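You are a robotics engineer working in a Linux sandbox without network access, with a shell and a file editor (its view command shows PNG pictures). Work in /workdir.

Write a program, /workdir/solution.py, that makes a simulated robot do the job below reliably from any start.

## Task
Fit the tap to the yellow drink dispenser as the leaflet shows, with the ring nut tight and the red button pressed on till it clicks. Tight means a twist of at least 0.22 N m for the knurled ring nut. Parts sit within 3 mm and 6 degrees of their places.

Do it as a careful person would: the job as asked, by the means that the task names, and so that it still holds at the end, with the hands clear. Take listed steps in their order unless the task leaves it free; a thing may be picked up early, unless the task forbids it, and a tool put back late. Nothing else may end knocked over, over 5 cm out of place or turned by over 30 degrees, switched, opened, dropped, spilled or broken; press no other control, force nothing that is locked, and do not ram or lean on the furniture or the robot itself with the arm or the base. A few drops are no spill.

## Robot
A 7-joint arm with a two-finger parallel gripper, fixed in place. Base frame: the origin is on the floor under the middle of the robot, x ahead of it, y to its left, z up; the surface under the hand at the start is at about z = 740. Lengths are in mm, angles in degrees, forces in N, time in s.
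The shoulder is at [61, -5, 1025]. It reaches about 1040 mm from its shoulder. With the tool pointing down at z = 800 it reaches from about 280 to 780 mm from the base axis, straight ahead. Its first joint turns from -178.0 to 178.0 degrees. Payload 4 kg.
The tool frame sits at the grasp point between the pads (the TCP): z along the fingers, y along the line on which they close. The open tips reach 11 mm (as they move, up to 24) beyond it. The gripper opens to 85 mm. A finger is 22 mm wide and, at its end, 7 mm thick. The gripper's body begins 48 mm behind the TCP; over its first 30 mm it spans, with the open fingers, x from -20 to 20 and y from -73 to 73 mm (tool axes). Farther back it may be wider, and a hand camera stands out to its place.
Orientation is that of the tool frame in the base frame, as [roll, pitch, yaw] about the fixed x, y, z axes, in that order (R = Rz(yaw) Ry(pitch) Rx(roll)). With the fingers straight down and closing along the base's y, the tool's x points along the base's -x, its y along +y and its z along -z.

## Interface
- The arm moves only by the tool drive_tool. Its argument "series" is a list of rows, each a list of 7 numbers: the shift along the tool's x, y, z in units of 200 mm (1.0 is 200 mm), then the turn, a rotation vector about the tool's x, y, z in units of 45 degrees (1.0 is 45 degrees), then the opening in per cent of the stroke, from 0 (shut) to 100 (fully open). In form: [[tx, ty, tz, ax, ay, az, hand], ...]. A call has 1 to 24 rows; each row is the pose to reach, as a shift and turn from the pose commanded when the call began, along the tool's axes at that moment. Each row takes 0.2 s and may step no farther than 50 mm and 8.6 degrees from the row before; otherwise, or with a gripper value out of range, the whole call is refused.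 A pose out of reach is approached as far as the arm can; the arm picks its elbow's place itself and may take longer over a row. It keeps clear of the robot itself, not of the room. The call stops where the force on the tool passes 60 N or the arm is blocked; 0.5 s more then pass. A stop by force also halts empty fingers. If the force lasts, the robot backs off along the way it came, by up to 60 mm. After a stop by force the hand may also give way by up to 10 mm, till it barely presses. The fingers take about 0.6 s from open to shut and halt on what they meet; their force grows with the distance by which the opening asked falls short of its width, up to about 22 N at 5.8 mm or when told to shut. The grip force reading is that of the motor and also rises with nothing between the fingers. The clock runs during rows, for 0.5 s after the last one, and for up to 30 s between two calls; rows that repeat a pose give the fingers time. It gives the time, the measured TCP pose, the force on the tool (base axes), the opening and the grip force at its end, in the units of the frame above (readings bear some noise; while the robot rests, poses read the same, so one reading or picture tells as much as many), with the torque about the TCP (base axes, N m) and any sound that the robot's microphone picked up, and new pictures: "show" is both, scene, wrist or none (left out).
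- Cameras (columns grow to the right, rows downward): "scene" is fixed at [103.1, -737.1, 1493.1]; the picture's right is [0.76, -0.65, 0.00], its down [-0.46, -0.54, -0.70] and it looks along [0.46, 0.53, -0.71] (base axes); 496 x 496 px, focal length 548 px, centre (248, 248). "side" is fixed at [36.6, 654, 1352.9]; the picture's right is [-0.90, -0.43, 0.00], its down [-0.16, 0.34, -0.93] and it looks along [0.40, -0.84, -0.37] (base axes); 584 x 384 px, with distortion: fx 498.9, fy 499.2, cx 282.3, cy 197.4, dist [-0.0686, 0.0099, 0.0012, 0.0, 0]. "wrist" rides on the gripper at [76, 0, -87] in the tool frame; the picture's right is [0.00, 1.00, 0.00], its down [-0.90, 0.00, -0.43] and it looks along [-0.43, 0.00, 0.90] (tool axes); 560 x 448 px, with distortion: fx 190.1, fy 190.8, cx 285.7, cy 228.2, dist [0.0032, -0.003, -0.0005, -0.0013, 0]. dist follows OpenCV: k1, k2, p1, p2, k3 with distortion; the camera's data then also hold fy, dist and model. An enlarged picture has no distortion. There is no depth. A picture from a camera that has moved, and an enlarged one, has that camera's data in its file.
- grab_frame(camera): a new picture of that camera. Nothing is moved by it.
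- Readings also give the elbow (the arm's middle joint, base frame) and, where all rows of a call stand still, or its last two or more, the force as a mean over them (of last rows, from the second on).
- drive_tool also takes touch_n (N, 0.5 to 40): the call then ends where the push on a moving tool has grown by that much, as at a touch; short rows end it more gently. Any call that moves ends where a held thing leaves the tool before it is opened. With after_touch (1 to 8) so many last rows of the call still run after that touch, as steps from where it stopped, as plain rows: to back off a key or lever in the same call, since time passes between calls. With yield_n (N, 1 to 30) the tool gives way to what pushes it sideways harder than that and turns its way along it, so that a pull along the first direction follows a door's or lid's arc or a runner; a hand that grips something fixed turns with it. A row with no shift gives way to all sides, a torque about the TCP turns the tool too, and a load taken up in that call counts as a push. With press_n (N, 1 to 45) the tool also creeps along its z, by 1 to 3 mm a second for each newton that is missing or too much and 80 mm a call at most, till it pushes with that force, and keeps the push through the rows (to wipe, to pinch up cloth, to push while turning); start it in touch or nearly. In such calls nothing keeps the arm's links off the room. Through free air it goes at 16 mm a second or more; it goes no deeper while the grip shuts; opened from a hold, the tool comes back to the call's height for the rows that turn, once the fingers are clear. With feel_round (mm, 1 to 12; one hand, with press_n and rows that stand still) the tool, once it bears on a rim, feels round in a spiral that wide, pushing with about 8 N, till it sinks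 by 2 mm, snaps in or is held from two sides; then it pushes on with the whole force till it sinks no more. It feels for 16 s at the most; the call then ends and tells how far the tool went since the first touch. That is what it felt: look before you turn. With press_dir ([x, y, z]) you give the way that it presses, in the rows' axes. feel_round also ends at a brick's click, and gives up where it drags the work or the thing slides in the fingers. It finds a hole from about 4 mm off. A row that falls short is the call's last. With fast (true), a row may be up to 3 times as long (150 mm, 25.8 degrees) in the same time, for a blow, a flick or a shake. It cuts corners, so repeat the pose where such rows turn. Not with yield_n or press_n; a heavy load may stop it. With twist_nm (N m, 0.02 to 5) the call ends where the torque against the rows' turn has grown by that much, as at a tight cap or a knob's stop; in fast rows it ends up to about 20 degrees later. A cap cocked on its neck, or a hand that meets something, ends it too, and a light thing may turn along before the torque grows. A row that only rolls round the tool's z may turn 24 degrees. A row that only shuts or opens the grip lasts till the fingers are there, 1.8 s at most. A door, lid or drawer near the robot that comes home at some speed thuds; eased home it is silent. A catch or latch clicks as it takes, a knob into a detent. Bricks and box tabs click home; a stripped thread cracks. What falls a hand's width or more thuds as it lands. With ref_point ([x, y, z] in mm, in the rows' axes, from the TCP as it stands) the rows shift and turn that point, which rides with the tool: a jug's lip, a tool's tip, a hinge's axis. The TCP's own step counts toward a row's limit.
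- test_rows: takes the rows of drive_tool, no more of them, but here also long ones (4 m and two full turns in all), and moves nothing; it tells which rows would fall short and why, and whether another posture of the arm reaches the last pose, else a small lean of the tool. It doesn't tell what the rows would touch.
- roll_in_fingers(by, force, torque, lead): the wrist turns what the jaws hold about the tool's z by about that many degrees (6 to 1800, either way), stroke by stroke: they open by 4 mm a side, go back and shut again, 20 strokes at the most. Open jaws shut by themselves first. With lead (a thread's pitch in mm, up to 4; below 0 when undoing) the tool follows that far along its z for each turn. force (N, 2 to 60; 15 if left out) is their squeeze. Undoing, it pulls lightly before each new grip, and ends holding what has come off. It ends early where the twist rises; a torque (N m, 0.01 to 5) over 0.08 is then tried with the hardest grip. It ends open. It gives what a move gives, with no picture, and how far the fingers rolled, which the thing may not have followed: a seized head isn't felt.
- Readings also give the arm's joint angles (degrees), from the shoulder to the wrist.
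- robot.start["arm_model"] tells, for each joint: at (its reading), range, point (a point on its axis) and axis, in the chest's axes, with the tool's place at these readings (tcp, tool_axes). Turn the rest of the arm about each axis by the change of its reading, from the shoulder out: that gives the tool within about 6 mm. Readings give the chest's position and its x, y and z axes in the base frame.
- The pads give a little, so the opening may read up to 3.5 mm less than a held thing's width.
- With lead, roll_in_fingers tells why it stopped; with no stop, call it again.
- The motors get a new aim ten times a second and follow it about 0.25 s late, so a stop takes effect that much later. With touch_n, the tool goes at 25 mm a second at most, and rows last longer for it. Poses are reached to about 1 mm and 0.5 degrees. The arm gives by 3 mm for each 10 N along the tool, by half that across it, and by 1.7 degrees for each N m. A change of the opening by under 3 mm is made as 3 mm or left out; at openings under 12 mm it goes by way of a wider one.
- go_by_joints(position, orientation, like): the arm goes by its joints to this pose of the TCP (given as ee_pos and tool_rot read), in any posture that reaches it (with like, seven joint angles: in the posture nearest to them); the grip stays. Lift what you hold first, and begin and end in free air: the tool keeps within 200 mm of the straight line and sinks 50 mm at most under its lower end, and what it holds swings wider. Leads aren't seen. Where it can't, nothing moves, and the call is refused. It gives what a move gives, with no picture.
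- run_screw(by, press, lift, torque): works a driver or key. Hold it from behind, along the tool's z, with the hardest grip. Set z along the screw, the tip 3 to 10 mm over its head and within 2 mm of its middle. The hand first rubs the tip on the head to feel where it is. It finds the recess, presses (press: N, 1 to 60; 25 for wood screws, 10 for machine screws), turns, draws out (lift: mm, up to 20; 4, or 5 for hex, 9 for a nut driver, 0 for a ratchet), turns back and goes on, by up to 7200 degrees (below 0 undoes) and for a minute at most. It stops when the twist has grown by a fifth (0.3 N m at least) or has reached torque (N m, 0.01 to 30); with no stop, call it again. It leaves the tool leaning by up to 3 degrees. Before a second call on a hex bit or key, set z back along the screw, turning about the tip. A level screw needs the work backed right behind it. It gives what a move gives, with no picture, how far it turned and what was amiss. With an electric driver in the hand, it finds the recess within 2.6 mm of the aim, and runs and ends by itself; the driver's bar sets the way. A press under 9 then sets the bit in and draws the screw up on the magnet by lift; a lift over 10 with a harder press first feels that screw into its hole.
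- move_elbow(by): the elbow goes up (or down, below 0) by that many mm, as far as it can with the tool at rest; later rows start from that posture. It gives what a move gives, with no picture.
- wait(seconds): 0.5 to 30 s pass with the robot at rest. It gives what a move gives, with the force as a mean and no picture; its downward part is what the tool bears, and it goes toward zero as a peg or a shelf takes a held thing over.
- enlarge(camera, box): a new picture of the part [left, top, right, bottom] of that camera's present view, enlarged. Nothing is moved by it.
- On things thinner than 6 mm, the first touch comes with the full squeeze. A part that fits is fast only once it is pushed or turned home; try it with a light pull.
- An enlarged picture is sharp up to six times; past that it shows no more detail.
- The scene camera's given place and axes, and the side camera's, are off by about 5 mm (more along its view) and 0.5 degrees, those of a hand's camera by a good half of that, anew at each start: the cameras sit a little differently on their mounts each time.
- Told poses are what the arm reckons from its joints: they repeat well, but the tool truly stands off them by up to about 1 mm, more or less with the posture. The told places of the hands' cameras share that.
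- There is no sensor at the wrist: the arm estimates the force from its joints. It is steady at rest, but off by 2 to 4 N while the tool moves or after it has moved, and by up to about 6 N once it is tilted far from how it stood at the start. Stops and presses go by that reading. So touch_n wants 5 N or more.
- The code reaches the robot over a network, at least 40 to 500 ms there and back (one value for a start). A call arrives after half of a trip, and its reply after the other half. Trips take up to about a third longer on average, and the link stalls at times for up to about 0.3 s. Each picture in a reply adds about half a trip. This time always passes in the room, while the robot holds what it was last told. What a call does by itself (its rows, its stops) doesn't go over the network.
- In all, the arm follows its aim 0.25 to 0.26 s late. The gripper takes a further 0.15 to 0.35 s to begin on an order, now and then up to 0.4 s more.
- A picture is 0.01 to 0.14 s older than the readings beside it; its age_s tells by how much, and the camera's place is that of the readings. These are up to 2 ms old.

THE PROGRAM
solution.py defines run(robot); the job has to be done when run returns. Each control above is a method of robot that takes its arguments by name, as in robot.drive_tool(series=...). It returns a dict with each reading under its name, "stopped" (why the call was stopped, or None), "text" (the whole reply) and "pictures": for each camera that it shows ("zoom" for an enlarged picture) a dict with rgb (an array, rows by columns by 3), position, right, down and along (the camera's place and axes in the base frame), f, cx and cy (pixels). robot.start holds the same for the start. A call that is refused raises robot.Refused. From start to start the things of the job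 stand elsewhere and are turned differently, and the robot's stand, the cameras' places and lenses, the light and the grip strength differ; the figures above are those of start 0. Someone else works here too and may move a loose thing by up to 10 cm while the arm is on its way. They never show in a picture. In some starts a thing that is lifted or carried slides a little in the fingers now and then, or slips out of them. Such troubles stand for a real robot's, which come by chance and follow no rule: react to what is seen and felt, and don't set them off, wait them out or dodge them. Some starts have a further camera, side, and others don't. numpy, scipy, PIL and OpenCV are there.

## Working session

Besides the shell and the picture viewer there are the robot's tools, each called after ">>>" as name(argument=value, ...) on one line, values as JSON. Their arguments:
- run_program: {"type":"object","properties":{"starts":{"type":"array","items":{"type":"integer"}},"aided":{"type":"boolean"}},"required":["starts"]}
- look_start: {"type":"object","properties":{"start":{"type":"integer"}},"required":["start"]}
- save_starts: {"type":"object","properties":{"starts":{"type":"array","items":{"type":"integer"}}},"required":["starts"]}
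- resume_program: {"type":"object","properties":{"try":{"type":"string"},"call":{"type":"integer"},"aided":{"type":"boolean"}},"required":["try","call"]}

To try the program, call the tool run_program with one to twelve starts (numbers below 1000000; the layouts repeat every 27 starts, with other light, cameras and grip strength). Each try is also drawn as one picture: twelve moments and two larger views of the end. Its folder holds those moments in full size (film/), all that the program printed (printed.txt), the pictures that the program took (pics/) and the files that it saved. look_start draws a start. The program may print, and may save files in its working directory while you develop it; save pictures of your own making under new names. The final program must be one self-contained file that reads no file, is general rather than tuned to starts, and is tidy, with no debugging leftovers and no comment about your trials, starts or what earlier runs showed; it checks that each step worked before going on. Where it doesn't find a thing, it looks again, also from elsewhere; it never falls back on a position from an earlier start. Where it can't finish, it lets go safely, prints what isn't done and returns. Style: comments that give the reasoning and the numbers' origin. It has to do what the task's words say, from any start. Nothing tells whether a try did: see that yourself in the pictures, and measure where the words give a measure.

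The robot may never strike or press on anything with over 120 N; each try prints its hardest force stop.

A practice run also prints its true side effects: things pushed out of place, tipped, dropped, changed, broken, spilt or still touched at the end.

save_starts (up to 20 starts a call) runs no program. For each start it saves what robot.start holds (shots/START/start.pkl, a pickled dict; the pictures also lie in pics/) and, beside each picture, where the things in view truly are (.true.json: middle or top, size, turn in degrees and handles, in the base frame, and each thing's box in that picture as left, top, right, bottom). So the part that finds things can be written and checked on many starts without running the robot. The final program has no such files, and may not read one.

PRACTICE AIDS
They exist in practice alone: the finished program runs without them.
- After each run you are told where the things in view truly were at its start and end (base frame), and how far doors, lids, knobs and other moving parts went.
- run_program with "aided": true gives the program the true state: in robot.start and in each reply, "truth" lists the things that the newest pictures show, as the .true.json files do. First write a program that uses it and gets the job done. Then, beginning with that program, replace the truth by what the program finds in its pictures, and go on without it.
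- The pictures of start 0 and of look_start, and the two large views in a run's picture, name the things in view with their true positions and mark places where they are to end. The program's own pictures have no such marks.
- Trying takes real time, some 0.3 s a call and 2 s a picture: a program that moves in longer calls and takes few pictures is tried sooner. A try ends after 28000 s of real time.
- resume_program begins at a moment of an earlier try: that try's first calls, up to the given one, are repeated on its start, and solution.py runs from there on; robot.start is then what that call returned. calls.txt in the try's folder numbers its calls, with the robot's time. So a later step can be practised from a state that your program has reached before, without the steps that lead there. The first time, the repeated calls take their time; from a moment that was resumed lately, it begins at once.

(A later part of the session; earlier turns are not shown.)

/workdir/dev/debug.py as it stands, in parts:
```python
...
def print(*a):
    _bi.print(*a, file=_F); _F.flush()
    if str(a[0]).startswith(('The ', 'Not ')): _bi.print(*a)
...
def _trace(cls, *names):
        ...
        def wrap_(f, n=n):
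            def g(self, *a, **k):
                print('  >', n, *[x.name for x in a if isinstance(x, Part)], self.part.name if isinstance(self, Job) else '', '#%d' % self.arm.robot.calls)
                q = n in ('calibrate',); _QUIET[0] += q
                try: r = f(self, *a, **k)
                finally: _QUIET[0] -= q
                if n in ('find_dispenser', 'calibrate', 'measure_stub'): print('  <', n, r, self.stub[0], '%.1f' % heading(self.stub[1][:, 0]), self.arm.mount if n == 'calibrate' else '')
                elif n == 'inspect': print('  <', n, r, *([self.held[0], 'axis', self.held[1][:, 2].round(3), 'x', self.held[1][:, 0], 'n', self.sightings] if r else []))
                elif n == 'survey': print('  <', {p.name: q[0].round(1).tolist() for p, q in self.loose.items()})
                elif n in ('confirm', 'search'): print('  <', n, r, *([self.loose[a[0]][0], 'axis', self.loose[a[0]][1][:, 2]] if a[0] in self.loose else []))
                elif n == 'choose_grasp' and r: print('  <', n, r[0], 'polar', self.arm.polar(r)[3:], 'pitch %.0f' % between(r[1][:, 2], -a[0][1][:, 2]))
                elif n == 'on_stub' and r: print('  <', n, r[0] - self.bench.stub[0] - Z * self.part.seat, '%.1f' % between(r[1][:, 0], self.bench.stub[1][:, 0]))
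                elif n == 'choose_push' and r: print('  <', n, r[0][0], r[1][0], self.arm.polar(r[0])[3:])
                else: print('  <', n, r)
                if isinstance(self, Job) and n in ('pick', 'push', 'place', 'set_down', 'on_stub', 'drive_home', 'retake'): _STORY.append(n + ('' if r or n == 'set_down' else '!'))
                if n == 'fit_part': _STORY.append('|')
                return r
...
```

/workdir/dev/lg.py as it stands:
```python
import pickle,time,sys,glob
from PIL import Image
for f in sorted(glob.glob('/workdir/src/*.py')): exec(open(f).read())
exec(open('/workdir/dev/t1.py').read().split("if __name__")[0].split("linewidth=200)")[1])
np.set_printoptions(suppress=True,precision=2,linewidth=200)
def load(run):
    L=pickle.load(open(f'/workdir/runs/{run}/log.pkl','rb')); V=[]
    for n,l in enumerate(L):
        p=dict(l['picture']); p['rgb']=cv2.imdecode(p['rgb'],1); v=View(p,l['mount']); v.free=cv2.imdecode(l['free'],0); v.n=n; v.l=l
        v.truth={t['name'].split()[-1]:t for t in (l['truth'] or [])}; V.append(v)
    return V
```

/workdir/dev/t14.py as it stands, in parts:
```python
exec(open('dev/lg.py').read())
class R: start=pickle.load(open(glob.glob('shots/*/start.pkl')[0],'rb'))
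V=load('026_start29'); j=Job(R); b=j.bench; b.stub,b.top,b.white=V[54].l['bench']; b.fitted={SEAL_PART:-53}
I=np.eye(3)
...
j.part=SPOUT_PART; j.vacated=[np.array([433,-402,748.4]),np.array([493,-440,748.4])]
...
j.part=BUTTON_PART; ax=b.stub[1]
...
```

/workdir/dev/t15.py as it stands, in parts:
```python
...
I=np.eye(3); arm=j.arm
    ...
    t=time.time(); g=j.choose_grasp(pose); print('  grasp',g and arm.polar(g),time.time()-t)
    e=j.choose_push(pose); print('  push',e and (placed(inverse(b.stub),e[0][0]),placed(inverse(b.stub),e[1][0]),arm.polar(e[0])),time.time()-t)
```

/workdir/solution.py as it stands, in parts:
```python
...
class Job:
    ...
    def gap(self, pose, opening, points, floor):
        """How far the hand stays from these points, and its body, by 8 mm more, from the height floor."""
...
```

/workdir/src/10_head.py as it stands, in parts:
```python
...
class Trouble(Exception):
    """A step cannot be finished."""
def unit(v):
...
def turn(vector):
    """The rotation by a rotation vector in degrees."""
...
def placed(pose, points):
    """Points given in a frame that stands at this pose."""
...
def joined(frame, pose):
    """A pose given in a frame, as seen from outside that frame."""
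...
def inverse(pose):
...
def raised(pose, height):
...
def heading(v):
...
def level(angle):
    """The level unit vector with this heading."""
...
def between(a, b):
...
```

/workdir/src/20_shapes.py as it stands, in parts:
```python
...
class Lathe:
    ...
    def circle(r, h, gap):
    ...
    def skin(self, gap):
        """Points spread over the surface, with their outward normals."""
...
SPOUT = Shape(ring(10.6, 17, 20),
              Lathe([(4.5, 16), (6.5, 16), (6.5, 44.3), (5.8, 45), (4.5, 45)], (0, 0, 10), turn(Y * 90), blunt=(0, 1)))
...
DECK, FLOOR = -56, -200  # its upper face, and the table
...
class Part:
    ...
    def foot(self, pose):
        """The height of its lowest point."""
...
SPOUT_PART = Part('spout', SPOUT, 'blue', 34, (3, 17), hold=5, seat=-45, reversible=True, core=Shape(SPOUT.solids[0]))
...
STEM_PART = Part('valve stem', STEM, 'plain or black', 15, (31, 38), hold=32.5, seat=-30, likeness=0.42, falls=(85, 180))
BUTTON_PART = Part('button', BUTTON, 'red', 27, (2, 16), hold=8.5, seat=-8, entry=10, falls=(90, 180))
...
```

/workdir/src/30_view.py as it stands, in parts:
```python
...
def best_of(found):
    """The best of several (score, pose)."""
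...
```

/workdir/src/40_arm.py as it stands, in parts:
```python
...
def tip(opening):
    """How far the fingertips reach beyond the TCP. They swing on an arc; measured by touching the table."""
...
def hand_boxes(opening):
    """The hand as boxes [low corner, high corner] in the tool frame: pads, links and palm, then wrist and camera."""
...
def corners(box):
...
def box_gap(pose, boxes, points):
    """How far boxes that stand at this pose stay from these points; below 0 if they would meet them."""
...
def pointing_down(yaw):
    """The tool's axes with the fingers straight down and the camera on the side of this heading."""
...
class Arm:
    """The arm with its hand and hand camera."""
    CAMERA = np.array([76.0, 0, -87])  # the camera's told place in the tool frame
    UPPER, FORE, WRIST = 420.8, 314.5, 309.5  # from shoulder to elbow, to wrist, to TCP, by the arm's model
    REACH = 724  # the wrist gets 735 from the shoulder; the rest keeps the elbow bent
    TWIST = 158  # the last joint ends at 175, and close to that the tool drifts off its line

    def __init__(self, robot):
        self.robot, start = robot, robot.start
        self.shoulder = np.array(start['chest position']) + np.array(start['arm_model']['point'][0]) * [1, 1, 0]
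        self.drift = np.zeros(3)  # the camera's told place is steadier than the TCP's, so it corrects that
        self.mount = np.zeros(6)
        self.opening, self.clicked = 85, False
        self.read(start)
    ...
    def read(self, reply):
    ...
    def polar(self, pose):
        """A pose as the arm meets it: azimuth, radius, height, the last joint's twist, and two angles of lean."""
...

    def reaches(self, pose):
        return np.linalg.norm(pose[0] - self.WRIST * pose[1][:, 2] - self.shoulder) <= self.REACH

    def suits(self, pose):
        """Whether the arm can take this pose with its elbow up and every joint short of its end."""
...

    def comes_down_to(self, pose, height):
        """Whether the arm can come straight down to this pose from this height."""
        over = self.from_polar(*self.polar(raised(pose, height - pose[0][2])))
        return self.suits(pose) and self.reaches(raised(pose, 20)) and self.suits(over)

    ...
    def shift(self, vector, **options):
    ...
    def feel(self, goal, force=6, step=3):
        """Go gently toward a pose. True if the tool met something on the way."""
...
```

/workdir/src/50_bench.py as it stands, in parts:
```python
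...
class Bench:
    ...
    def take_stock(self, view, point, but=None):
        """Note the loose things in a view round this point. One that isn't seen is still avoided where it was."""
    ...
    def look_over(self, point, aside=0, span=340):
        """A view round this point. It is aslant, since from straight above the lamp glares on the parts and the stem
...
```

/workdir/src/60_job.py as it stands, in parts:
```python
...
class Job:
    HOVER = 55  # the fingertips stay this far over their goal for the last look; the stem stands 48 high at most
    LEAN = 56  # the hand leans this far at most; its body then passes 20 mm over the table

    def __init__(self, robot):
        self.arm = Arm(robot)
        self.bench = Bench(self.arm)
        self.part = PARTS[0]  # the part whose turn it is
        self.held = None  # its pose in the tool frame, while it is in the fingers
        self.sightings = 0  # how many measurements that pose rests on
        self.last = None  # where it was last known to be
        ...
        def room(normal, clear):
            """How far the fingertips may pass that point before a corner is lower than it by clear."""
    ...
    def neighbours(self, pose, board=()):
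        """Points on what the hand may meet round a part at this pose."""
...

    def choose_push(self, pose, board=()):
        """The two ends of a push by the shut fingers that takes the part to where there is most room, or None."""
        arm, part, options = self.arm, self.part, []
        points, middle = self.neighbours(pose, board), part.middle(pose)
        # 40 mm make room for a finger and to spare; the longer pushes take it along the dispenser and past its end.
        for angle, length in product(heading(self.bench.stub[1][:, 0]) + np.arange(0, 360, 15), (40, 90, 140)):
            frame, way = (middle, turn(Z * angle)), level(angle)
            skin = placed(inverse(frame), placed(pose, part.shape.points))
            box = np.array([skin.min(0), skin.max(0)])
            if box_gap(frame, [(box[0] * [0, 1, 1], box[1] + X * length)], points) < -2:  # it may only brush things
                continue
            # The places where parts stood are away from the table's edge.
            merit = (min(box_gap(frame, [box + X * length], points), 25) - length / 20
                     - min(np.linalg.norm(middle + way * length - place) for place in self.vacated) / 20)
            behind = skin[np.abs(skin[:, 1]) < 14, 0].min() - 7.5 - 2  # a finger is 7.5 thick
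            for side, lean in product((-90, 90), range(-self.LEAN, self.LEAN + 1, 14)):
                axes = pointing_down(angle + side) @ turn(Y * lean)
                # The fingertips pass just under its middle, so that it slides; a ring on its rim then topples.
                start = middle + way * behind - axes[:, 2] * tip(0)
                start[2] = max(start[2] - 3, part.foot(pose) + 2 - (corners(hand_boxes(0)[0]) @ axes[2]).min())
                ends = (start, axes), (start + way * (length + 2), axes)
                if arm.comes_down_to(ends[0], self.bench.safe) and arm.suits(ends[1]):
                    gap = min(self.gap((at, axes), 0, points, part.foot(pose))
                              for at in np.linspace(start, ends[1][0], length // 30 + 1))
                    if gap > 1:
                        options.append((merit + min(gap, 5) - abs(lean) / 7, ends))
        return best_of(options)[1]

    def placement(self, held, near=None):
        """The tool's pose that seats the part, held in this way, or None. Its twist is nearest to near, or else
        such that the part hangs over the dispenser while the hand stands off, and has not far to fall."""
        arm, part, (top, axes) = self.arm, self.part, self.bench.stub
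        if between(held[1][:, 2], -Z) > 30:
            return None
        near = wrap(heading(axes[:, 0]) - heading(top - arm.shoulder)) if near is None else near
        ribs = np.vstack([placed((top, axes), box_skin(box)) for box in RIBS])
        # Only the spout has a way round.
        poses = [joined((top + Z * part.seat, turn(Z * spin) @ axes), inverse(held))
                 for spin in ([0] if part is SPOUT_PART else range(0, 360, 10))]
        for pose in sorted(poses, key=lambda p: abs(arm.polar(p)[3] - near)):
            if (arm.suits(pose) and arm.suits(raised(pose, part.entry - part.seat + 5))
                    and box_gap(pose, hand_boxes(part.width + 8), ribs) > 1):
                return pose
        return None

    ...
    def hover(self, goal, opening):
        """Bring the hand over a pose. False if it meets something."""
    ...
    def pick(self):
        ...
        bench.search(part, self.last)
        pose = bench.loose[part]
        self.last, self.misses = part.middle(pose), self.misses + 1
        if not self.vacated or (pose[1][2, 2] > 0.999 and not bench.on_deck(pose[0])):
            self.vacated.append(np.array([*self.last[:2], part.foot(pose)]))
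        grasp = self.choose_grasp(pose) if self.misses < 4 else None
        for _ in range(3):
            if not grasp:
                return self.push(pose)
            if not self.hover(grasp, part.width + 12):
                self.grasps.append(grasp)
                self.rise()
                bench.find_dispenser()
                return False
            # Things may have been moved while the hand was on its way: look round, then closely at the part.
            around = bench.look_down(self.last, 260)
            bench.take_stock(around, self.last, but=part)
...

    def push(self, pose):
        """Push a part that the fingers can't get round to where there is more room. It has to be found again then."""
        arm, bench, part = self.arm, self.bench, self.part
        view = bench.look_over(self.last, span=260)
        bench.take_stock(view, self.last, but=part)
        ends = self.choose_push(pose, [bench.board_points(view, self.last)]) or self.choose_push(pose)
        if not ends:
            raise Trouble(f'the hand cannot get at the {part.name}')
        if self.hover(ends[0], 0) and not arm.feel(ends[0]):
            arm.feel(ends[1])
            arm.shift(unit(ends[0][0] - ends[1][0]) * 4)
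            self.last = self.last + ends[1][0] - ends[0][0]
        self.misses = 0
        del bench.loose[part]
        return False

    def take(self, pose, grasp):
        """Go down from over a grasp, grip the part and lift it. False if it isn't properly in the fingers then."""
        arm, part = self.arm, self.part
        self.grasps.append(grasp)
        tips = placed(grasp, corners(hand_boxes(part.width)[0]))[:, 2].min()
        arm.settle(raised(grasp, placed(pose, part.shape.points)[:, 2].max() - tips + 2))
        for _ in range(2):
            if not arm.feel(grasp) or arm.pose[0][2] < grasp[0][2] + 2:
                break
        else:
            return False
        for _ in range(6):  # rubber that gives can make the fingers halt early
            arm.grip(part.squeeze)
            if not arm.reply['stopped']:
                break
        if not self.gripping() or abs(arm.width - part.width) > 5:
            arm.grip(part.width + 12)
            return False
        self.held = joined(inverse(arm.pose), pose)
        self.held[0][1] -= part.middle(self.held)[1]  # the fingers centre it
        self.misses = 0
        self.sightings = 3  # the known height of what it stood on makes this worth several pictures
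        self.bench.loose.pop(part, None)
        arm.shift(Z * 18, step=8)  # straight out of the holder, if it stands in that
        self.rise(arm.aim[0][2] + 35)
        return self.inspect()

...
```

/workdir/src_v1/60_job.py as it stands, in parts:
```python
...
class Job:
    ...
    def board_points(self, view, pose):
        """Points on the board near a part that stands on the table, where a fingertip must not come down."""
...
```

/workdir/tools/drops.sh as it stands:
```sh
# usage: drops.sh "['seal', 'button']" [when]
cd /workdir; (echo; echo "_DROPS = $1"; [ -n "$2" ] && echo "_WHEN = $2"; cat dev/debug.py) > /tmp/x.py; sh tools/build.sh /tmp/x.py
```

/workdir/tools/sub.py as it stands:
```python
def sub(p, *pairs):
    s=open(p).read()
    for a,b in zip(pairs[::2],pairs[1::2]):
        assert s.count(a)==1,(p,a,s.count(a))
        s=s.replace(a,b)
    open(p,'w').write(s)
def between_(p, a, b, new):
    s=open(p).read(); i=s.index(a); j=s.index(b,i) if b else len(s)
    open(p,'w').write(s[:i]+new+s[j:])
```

```bash
cd /workdir && cat > dev/t16.py <<'EOF'
exec(open('dev/t14.py').read().split('t=time')[0])
pose=b.loose[SPOUT_PART]; P=j.neighbours(pose); S=placed(pose,SPOUT.points)
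im=np.full((660,660,3),255,np.uint8)
for Q,c in ((P,(0,0,0)),(S,(255,0,0))):
    for p in Q: cv2.circle(im,(int((p[0]-430)*3),int((-360-p[1])*3)),1,c,-1)
cv2.imwrite('/tmp/p.png',im)
middle=SPOUT_PART.middle(pose)
for angle in range(0,360,15):
    frame=(middle,turn(Z*angle)); skin=placed(inverse(frame),S); box=np.array([skin.min(0),skin.max(0)])
    print(angle, box_gap(frame, [(box[0] * [0, 1, 1], box[1] + X * 40)], P).round(1), end='; ')
print()
b.loose={}; j.part=part=BUTTON_PART; arm=j.arm
for s in (1,-1):
  pose=joined(b.stub,(np.array([-60,s*86,FLOOR]),I)); points=j.neighbours(pose); middle=part.middle(pose)
  for angle in heading(b.stub[1][:,0])+np.array([0,180]):
    frame,way=(middle,turn(Z*angle)),level(angle); skin=placed(inverse(frame),placed(pose,part.shape.points)); box=np.array([skin.min(0),skin.max(0)])
    print(s,angle,box_gap(frame, [(box[0] * [0, 1, 1], box[1] + X * 140)], points))
    behind = skin[np.abs(skin[:, 1]) < 14, 0].min() - 7.5 - 2
    for side, lean in product((-90, 90), range(-56, 57, 14)):
        axes = pointing_down(angle + side) @ turn(Y * lean)
        start = middle + way * behind - axes[:, 2] * tip(0)
        start[2] = max(start[2] - 3, part.foot(pose) + 2 - (corners(hand_boxes(0)[0]) @ axes[2]).min())
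        g=j.gap((start,axes),0,points,part.foot(pose))
        if g>-5: print('   ',side,lean,arm.comes_down_to((start,axes),b.safe),arm.suits((start,axes)),arm.polar((start,axes))[3:],round(g,1))
EOF
python dev/t16.py
```

```text
0 -9.9; 15 -9.6; 30 -9.6; 45 -9.6; 60 -9.6; 75 -2.3; 90 -4.1; 105 -7.7; 120 -8.5; 135 -4.6; 150 5.6; 165 13.6; 180 9.8; 195 5.4; 210 1.6; 225 -0.1; 240 -1.2; 255 -3.3; 270 -9.9; 285 -9.9; 300 -9.9; 315 -9.9; 330 -9.9; 345 -9.9; 
1 -80.25000000000003 0.5377487380540504
    -90 42 False False [-155.45  -17.45   38.2 ] 5.9
    -90 56 False False [-155.6   -23.13   51.  ] 8.2
    90 -42 False False [ 24.55 -17.45  38.2 ] -1.4
    90 -28 False True [ 24.75 -11.72  25.43] 5.6
1 99.74999999999997 0.5377487380540487
    -90 -42 False False [ 28.54 -20.07  36.9 ] -1.4
    -90 -28 False False [ 28.76 -13.47  24.55] 5.6
    90 42 False False [-151.46  -20.07   36.9 ] 5.9
    90 56 False False [-151.63  -26.61   49.28] 8.2
-1 -80.25000000000003 0.5377487380540096
    -90 -42 False False [-143.35   25.07  -33.69] -1.4
    -90 -28 False False [-143.75   16.56  -22.58] 5.6
    90 42 False False [ 36.65  25.07 -33.69] 5.9
    90 56 False False [ 36.98  33.69 -44.74] 8.2
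-1 99.74999999999997 0.5377487380540096
    -90 42 False False [ 41.54  27.85 -31.44] 5.9
    -90 56 False False [ 41.88  37.38 -41.7 ] 8.2
    90 -42 False False [-138.46   27.85  -31.44] -1.4
    90 -28 False False [-138.88   18.42  -21.09] 5.6
```

View /tmp/p.png

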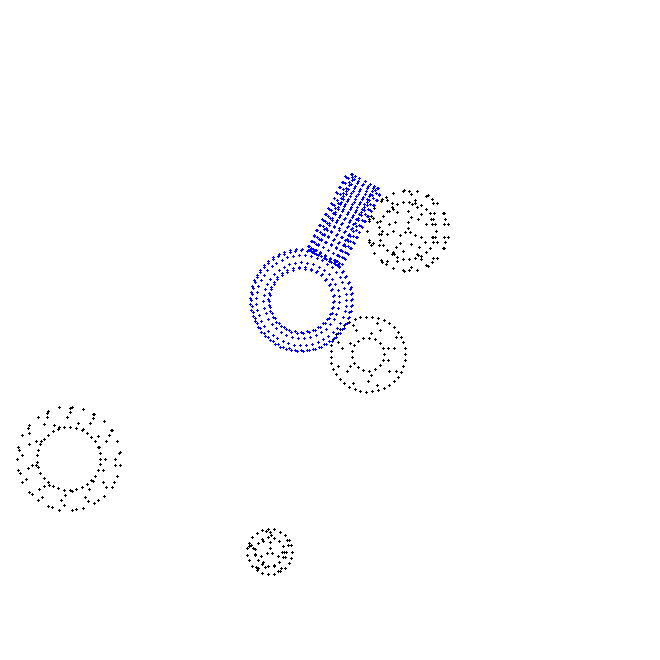

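```bash
cd /workdir && python - <<'EOF'
exec(open('tools/sub.py').read())
between_('src/60_job.py', '    def choose_push(', '    def placement(', '''    def choose_drag(self, pose, board=()):
        """The two ends of a stroke by the shut fingertips on the part's top that makes most room round it, or None."""
        arm, part, options = self.arm, self.part, []
        points, middle = self.neighbours(pose, board), part.middle(pose)
        top = np.array([*middle[:2], placed(pose, part.core.points)[:, 2].max()])
        ways = []
        for angle in range(0, 360, 15):
            frame = middle, turn(Z * angle)
            skin = placed(inverse(frame), placed(pose, part.shape.points))
            box = np.array([skin.min(0), skin.max(0)])
            if box_gap(frame, [(box[0] * [0, 1, 1], box[1] + X * self.DRAG)], points) > -2:  # it may only brush things
                # The places where parts stood are away from the table's edge.
                astray = min(np.linalg.norm(middle + level(angle) * self.DRAG - place) for place in self.vacated)
                ways.append((min(box_gap(frame, [box + X * self.DRAG], points), 25) - astray / 10, level(angle)))
        way = best_of(ways)[1]
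        for twist, lean in product(range(-150, 151, 15), range(-48, 49, 12)) if ways else ():
            axes = pointing_down(heading(top - arm.shoulder) + twist) @ turn(Y * lean)
            start = top - axes @ (-11 * np.sign(lean), 0, tip(0))  # leaning, the tips touch with their lower edge
            ends = (start, axes), (start + way * self.DRAG, axes)
            if arm.comes_down_to(ends[0], self.bench.safe) and arm.suits(ends[1]):
                gap = min(self.gap(end, 0, points, part.foot(pose)) for end in ends)
                if gap > 0:
                    options.append((min(gap, 8) - abs(lean) / 6 - abs(abs(twist) - 90) / 60, ends))
        return best_of(options)[1]

''')
between_('src/60_job.py', '    def push(', '    def take(', '''    def drag(self, pose):
        """Draw a part that the fingers can't get round to where there is more room. It has to be found again then."""
        arm, bench, part = self.arm, self.bench, self.part
        view = bench.look_over(self.last, span=260)
        bench.take_stock(view, self.last, but=part)
        ends = self.choose_drag(pose, [bench.board_points(view, self.last)]) or self.choose_drag(pose)
        if not ends:
            raise Trouble(f'the hand cannot get at the {part.name}')
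        if self.hover(ends[0], 0) and arm.feel(raised(ends[0], -8)):
            # The pads take a better hold on it than the table does; 2 mm more press it with about 6 N.
            arm.shift(Z * -2)
            arm.feel(raised(ends[1], arm.aim[0][2] - ends[1][0][2]), force=15)
            self.last = self.last + (arm.pose[0] - ends[0][0]) * [1, 1, 0]
            arm.shift(Z * 15, step=8)
        self.misses = 0
        del bench.loose[part]
        return False

''')
sub('src/60_job.py', 'return self.push(pose)', 'return self.drag(pose)',
    "    LEAN = 56", "    DRAG = 40  # a part that is in a tight spot is drawn this far, which makes room for a finger and to spare\n    LEAN = 56")
sub('dev/debug.py', "elif n == 'choose_push' and r", "elif n == 'choose_drag' and r", "('pick', 'push',", "('pick', 'drag',")
for f in ('dev/t14.py','dev/t15.py'):
    s=open(f).read().replace('choose_push','choose_drag'); open(f,'w').write(s)
EOF
python dev/t15.py; python dev/t14.py | head -2
python - <<'EOF'
exec(open('/workdir/dev/lg.py').read())
ax=pointing_down(0)@turn(Y*30); print((np.array([[-11,0,24],[11,0,24]])@ax.T))
EOF
cat > dev/dragtest.py <<'EOF'

_cg = Job.choose_grasp; _once = set()
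def _cg2(self, pose, *a, **k):
    if self.part not in _once and self.part is not STEM_PART:
        _once.add(self.part); return None
    return _cg(self, pose, *a, **k)
Job.choose_grasp = _cg2
EOF
sh tools/build.sh dev/dragtest.py dev/debug.py
```

```text
[ 534.99 -247.46  940.37] -80.25000000000003 [  59.9    0.  1024.7]
pose [ 609.59 -173.76  753.87] [-17.54 576.5 ] 6260 dist 1.1946929396956474
  grasp None 1.195295810699463
  push None 2.6639816761016846
pose [ 619.45 -172.07  753.87] [-17.09 585.41] 6260 dist 1.2063979642893952
  grasp None 0.8418731689453125
  push None 2.1262638568878174
pose [ 609.59 -173.76  740.37] [-17.54 576.5 ] 6260 dist 1.2611495711838678
  grasp None 6.113869667053223
  push None 7.3595805168151855
pose [ 440.07 -202.89  753.87] [-28.09 430.93] 6260 dist 1.1946929396956443
  grasp None 0.8262362480163574
  push (array([ -42.41,  -94.42, -148.83]), array([ -28.56, -131.94, -148.83]), array([-30.6 , 435.49, 791.53,  76.32,  46.64, -11.35])) 2.107781410217285
pose [ 430.22 -204.59  753.87] [-28.92 423.07] 6260 dist 1.2063979642893872
  grasp [ -28.78  424.38  767.41 -141.47   12.46  -15.65] 0.9849371910095215
  push (array([ -56.06,  -94.14, -148.83]), array([ -42.21, -131.67, -148.83]), array([ -29.18,  426.99,  791.53, -118.79,   42.07,  -23.12])) 2.238229990005493
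pose [ 440.07 -202.89  740.37] [-28.09 430.93] 6260 dist 1.2611495711838316
  grasp None 6.123236417770386
  push (array([ -58.06,  -90.77, -151.24]), array([ -34.97, -123.43, -151.24]), array([-28.68, 428.38, 789.13,  60.6 ,  31.36, -17.67])) 7.343357086181641
None 1.4944303035736084
(array([ 530.57, -460.21,  792.27]), array([ 495.93, -440.21,  792.27]), array([-44.36, 658.27, 792.27, -90.  ,   0.  ,  -0.  ])) 2.31097674369812
[[  2.47   0.   -26.28]
 [ 21.53   0.   -15.28]]
1618 solution.py
```

```bash
cd /workdir && python - <<'EOF'
exec(open('tools/sub.py').read())
between_('src/40_arm.py', '    def reaches(', '    def comes_down_to(', '''    def wrist(self, pose):
        """For this pose, with the elbow up: the wrist's distance from the shoulder, and the forearm's direction."""
        wrist = pose[0] - self.WRIST * pose[1][:, 2] - self.shoulder
        distance = np.linalg.norm(wrist)
        dip = np.arccos(np.clip((distance ** 2 + self.FORE ** 2 - self.UPPER ** 2) / (2 * distance * self.FORE), -1, 1))
        return distance, turn(unit(np.cross(Z, wrist)) * np.degrees(dip)) @ wrist

    def reaches(self, pose):
        distance, forearm = self.wrist(pose)
        return distance <= self.REACH and between(forearm, pose[1][:, 2]) <= self.BEND

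    def suits(self, pose):
        """Whether the arm can take this pose with its elbow up and every joint short of its end."""
        (x, _, z), (distance, forearm) = pose[1].T, self.wrist(pose)
        hinge = unit(np.cross(forearm, z))
        last = heading([x @ np.cross(z, hinge), x @ hinge])
        # The elbow is folded fully at 243, and the wrist has to bend downward, or the forearm would flip over.
        return (distance > 270 and self.reaches(pose) and hinge @ unit(np.cross(Z, pose[0] - self.shoulder)) > 0.1
                and max(abs(last), abs(self.polar(pose)[3])) <= self.TWIST)

''')
sub('src/40_arm.py', "    TWIST = 158", "    BEND = 112  # the wrist bends by 117 at most\n    TWIST = 158")
EOF
python dev/t15.py; python dev/t14.py | head -2
```

```text
[ 534.99 -247.46  940.37] -80.25000000000003 [  59.9    0.  1024.7]
pose [ 609.59 -173.76  753.87] [-17.54 576.5 ] 6260 dist 1.1946929396956474
  grasp None 1.239640235900879
  push None 2.5030016899108887
pose [ 619.45 -172.07  753.87] [-17.09 585.41] 6260 dist 1.2063979642893952
  grasp [-17.08 585.69 767.51  26.83 -11.28  22.31] 1.126741886138916
  push None 2.8479855060577393
pose [ 609.59 -173.76  740.37] [-17.54 576.5 ] 6260 dist 1.2611495711838678
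  grasp [-17.36 580.01 774.81  27.11 -11.39  22.25] 2.58630108833313
  push None 3.994370937347412
pose [ 440.07 -202.89  753.87] [-28.09 430.93] 6260 dist 1.1946929396956443
  grasp None 1.3298606872558594
  push None 3.033360004425049
pose [ 430.22 -204.59  753.87] [-28.92 423.07] 6260 dist 1.2063979642893872
  grasp [ -28.98  426.03  770.72 -142.59   18.16  -11.14] 1.1691312789916992
  push None 2.802584171295166
pose [ 440.07 -202.89  740.37] [-28.09 430.93] 6260 dist 1.2611495711838316
  grasp None 7.052170515060425
  push None 8.395936012268066
None 2.2922463417053223
(array([ 530.57, -460.21,  792.27]), array([ 495.93, -440.21,  792.27]), array([-44.36, 658.27, 792.27, -90.  ,   0.  ,  -0.  ])) 3.554936170578003
```

```bash
cd /workdir && python - <<'EOF'
exec(open('tools/sub.py').read())
between_('src/40_arm.py', '    def wrist(', '    def comes_down_to(', '''    def posture(self, pose):
        """For this pose, with the elbow up: the wrist's place from the shoulder, and the forearm's direction."""
        wrist = pose[0] - self.WRIST * pose[1][:, 2] - self.shoulder
        distance = np.linalg.norm(wrist)
        dip = np.arccos(np.clip((distance ** 2 + self.FORE ** 2 - self.UPPER ** 2) / (2 * distance * self.FORE), -1, 1))
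        return wrist, turn(unit(np.cross(Z, wrist)) * np.degrees(dip)) @ wrist

    def reaches(self, pose):
        wrist, forearm = self.posture(pose)
        return np.linalg.norm(wrist) <= self.REACH and between(forearm, pose[1][:, 2]) <= self.BEND

    def suits(self, pose):
        """Whether the arm can take this pose with its elbow up and every joint short of its end."""
        (x, _, z), (wrist, forearm) = pose[1].T, self.posture(pose)
        hinge = unit(np.cross(forearm, z))
        last = heading([x @ np.cross(z, hinge), x @ hinge])
        # The elbow is folded fully at 243, and the wrist has to bend downward, or the forearm would flip over.
        return (np.linalg.norm(wrist) > 270 and self.reaches(pose) and hinge @ unit(np.cross(Z, wrist)) > 0.1
                and max(abs(last), abs(self.polar(pose)[3])) <= self.TWIST)

''')
sub('src/60_job.py', '''        way = best_of(ways)[1]
        for twist, lean in product(range(-150, 151, 15), range(-48, 49, 12)) if ways else ():
            axes = pointing_down(heading(top - arm.shoulder) + twist) @ turn(Y * lean)
            start = top - axes @ (-11 * np.sign(lean), 0, tip(0))  # leaning, the tips touch with their lower edge
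            ends = (start, axes), (start + way * self.DRAG, axes)
            if arm.comes_down_to(ends[0], self.bench.safe) and arm.suits(ends[1]):
                gap = min(self.gap(end, 0, points, part.foot(pose)) for end in ends)
                if gap > 0:
                    options.append((min(gap, 8) - abs(lean) / 6 - abs(abs(twist) - 90) / 60, ends))
        return best_of(options)[1]
''', '''        for twist, lean in product(range(-150, 151, 15), range(-48, 49, 12)):
            axes = pointing_down(heading(top - arm.shoulder) + twist) @ turn(Y * lean)
            start = top - axes @ (-11 * np.sign(lean), 0, tip(0)), axes  # leaning, the tips touch with their lower edge
            gap = self.gap(start, 0, points, part.foot(pose))
            for merit, way in ways if gap > 0 and arm.comes_down_to(start, self.bench.safe) else ():
                end = start[0] + way * self.DRAG, axes
                if arm.suits(end) and self.gap(end, 0, points, part.foot(pose)) > 0:
                    options.append((merit + min(gap, 8) - abs(lean) / 6 - abs(abs(twist) - 90) / 60, (start, end)))
        return best_of(options)[1]
''')
EOF
python dev/t15.py; python dev/t14.py | head -2; sh tools/build.sh dev/dragtest.py dev/debug.py
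```

```text
[ 534.99 -247.46  940.37] -80.25000000000003 [  59.9    0.  1024.7]
pose [ 609.59 -173.76  753.87] [-17.54 576.5 ] 6260 dist 1.1946929396956474
  grasp None 1.4286580085754395
  push None 2.402055263519287
pose [ 619.45 -172.07  753.87] [-17.09 585.41] 6260 dist 1.2063979642893952
  grasp [-17.08 585.69 767.51  26.83 -11.28  22.31] 1.1313250064849854
  push None 1.9453978538513184
pose [ 609.59 -173.76  740.37] [-17.54 576.5 ] 6260 dist 1.2611495711838678
  grasp [-17.36 580.01 774.81  27.11 -11.39  22.25] 2.4018588066101074
  push (array([ -61.57,   90.9 , -151.24]), array([-100.99,   97.68, -151.24]), array([ -17.18,  580.15,  789.13, -135.36,  -25.3 ,   25.62])) 3.238978147506714
pose [ 440.07 -202.89  753.87] [-28.09 430.93] 6260 dist 1.1946929396956443
  grasp None 1.0141112804412842
  push (array([ -42.41,  -94.42, -148.83]), array([ -28.56, -131.94, -148.83]), array([-30.6 , 435.49, 791.53,  76.32,  46.64, -11.35])) 1.9584407806396484
pose [ 430.22 -204.59  753.87] [-28.92 423.07] 6260 dist 1.2063979642893872
  grasp [ -28.78  424.38  767.41 -141.47   12.46  -15.65] 1.1500990390777588
  push (array([ -56.06,  -94.14, -148.83]), array([ -42.21, -131.67, -148.83]), array([ -29.18,  426.99,  791.53, -118.79,   42.07,  -23.12])) 1.9881861209869385
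pose [ 440.07 -202.89  740.37] [-28.09 430.93] 6260 dist 1.2611495711838316
  grasp None 6.114040374755859
  push (array([ -58.06,  -90.77, -151.24]), array([ -34.97, -123.43, -151.24]), array([-28.68, 428.38, 789.13,  60.6 ,  31.36, -17.67])) 7.08693790435791
None 1.6717700958251953
(array([ 530.57, -460.21,  792.27]), array([ 495.93, -440.21,  792.27]), array([-44.36, 658.27, 792.27, -90.  ,   0.  ,  -0.  ])) 4.811869859695435
1621 solution.py
```

>>> run_program(starts=[41,28], aided=true)

```text
start 41: the program ran to its end; ended at 838 s after 414 calls; force stops 0; side effects: none; picture: runs/027_start41/film.png
truly, at the start (base frame, mm): drink dispenser middle [437.0, -488.0, 840.0], turned -118.0 degrees; tap seal middle [199.0, -555.0, 752.0], turned -135.0 degrees; tap spout middle [146.0, -606.0, 758.0], turned 149.0 degrees; valve stem middle [100.0, -704.0, 760.0], turned 7.0 degrees; knurled ring nut middle [160.0, -786.0, 747.0], turned -68.0 degrees; tap button middle [270.0, -662.0, 759.0], turned -59.0 degrees
truly, at the end (base frame, mm): drink dispenser middle [439.0, -489.0, 840.0], turned -119.0 degrees; tap seal middle [397.0, -564.0, 891.0], turned -95.0 degrees; tap spout middle [390.0, -576.0, 905.0], turned -120.0 degrees; valve stem middle [398.0, -564.0, 930.0], turned -108.0 degrees; knurled ring nut middle [397.0, -564.0, 922.0], turned 70.0 degrees; tap button middle [397.0, -564.0, 945.0], turned -40.0 degrees; dispenser leaflet middle [511.0, -814.0, 873.0], turned -124.0 degrees; tap parts board middle [232.0, -635.0, 752.0], turned -136.0 degrees
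The tap is fitted.
drag! pick! ok drag! pick! ok drag! pick! ok ok drag! pick! ok
END real 478 s, 414 calls, 94 looks

start 28: the program ran to its end; ended at 2049 s after 631 calls; force stops 0; side effects: none; picture: runs/027_start28/film.png
truly, at the start (base frame, mm): drink dispenser middle [287.0, -403.0, 840.0], turned 119.0 degrees; tap seal middle [100.0, -521.0, 752.0], turned -133.0 degrees; tap spout middle [129.0, -578.0, 758.0], turned -133.0 degrees; valve stem middle [-25.0, -644.0, 760.0], turned -115.0 degrees; knurled ring nut middle [26.0, -706.0, 747.0], turned -168.0 degrees; tap button middle [167.0, -611.0, 759.0], turned 141.0 degrees; tap parts board middle [119.0, -591.0, 752.0], turned -133.0 degrees
truly, at the end (base frame, mm): drink dispenser middle [286.0, -402.0, 840.0], turned 119.0 degrees; tap seal middle [244.0, -328.0, 891.0], turned -44.0 degrees; tap spout middle [238.0, -316.0, 905.0], turned 120.0 degrees; valve stem middle [-25.0, -644.0, 760.0], turned -115.0 degrees; knurled ring nut middle [112.0, -502.0, 755.0], turned -8.0 degrees; tap button middle [175.0, -595.0, 759.0], turned 138.0 degrees; tap parts board middle [127.0, -571.0, 752.0], turned -136.0 degrees
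truly, parts that move: brown mailer front wall turns from 90 (shut) to 0 (open) degrees: 0 at the start, 0 to 0 on the way, 0 at the end; brown mailer right front ear turns from 90 (shut) to 0 (open) degrees: -0 at the start, -0 to -0 on the way, -0 at the end; brown mailer left front ear turns from 90 (shut) to 0 (open) degrees: -0 at the start, -0 to -0 on the way, -0 at the end
Not finished: the ring nut will not go on. Still to be fitted: ring nut, valve stem, button.
drag! pick! ok drag! pick! ok drag! pick! pick place! set_down pick place! set_down pick place! set_down pick place! set_down pick place! set_down pick place! set_down pick place! set_down pick place! set_down pick place! set_down pick place! set_down pick place! set_down pick place! set_down pick place! set_down
END real 1342 s, 631 calls, 169 looks
```

```bash
cd /workdir && ls runs/027_start28; grep -n "fit_part\|choose_drag\|> place\|< place\|< pick\|< inspect" runs/027_start28/trace.txt | head -70
```

```text
calls.txt
film
film.png
fits0.jpg
fits1.jpg
fits2.jpg
fits3.jpg
fits4.jpg
fits5.jpg
log.pkl
pics
printed.txt
solution.py
trace.txt
47:  > fit_part seal seal #36
62:  > choose_drag seal #42
63:  < choose_drag [  99.48 -522.26  780.53] [ 119.48 -487.62  780.53] [-90.   0.  -0.]
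74:  < pick False
110:  < inspect True [ 0.1   0.18 24.39] axis [ 0.01  0.   -1.  ] x [0.99 0.13 0.01] n 4
112:  < pick True
113:  > place seal #70
119:  < inspect True [ 0.06  0.05 24.6 ] axis [ 0.01  0.   -1.  ] x [0.99 0.13 0.01] n 5
129:  < inspect True [-0.01 -0.01 24.71] axis [ 0.01  0.   -1.  ] x [0.99 0.13 0.01] n 6
137:  < place True
162:  < fit_part None
163:  > fit_part spout seal #90
181:  > choose_drag spout #97
182:  < choose_drag [ 147.09 -551.21  792.53] [ 112.45 -531.21  792.53] [-90.   0.  -0.]
193:  < pick False
230:  < inspect True [ 0.26  0.09 28.19] axis [-0.  0. -1.] x [-1.  0.  0.] n 4
232:  < pick True
233:  > place spout #125
239:  < inspect True [ 0.93  0.03 27.67] axis [-0.03  0.   -1.  ] x [-0.99  0.14  0.03] n 1
249:  < inspect True [ 0.84  0.01 27.69] axis [-0.02  0.01 -1.  ] x [-0.99  0.14  0.02] n 2
253:  < place True
276:  < fit_part None
277:  > fit_part ring nut spout #141
291:  > choose_drag ring nut #147
292:  < choose_drag [  25.26 -707.31  778.53] [  65.26 -707.31  778.53] [-90.   0.  -0.]
303:  < pick False
337:  < inspect True [ 0.72  0.08 22.03] axis [-0.01  0.   -1.  ] x [ 1.  0. -0.] n 1
339:  < pick True
340:  > place ring nut #173
346:  < inspect True [ 0.61  0.09 21.85] axis [-0.  0. -1.] x [ 1.  0. -0.] n 2
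358:  < inspect True [ 0.75  0.09 21.93] axis [-0.  0. -1.] x [ 1.  0. -0.] n 3
363:  < place False
411:  < inspect True [ 0.91  0.07 13.01] axis [0.5  0.   0.87] x [-0.86 -0.13  0.5 ] n 4
413:  < pick True
414:  > place ring nut #216
415:  < place False
464:  < inspect True [-6.45  0.15  8.47] axis [1.   0.01 0.09] x [-0.09 -0.    1.  ] n 4
466:  < pick True
467:  > place ring nut #248
468:  < place False
512:  < inspect True [ 8.45  1.41 16.44] axis [-0.83 -0.   -0.56] x [-0.56 -0.    0.83] n 1
514:  < pick True
515:  > place ring nut #276
516:  < place False
562:  < inspect True [ 6.1   0.17 19.74] axis [-0.57  0.   -0.82] x [-0.82  0.    0.57] n 4
564:  < pick True
565:  > place ring nut #305
566:  < place False
613:  < inspect True [ 0.08  0.04 26.74] axis [ 0.  0. -1.] x [-0.99 -0.13 -0.  ] n 4
615:  < pick True
616:  > place ring nut #335
623:  < inspect True [-0.2  -0.13 22.91] axis [ 0.  0. -1.] x [-0.99 -0.13 -0.  ] n 1
632:  < inspect True [-0.23  0.07 22.91] axis [-0.  0. -1.] x [-0.99 -0.13  0.  ] n 2
638:  < place False
687:  < inspect True [-1.91  0.16 13.72] axis [-0.82  0.    0.58] x [ 0.56 -0.26  0.79] n 4
689:  < pick True
690:  > place ring nut #377
691:  < place False
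781:  < inspect True [ 0.91  0.27 22.79] axis [ 0.82 -0.   -0.57] x [0.53 0.38 0.76] n 1
783:  < pick True
784:  > place ring nut #444
785:  < place False
845:  < inspect True [ 8.8   0.02 28.03] axis [-0.42  0.   -0.91] x [-0.78 -0.5   0.36] n 4
847:  < pick True
848:  > place ring nut #486
855:  < inspect True [ 8.83 -0.05 28.05] axis [-0.42  0.   -0.91] x [-0.79 -0.5   0.36] n 5
867:  < inspect True [ 8.83 -0.02 28.07] axis [-0.42  0.   -0.91] x [-0.79 -0.5   0.36] n 6
874:  < place False
921:  < inspect True [ 1.35 -0.05 13.75] axis [0.57 0.   0.82] x [-0.79  0.26  0.56] n 4
923:  < pick True
```

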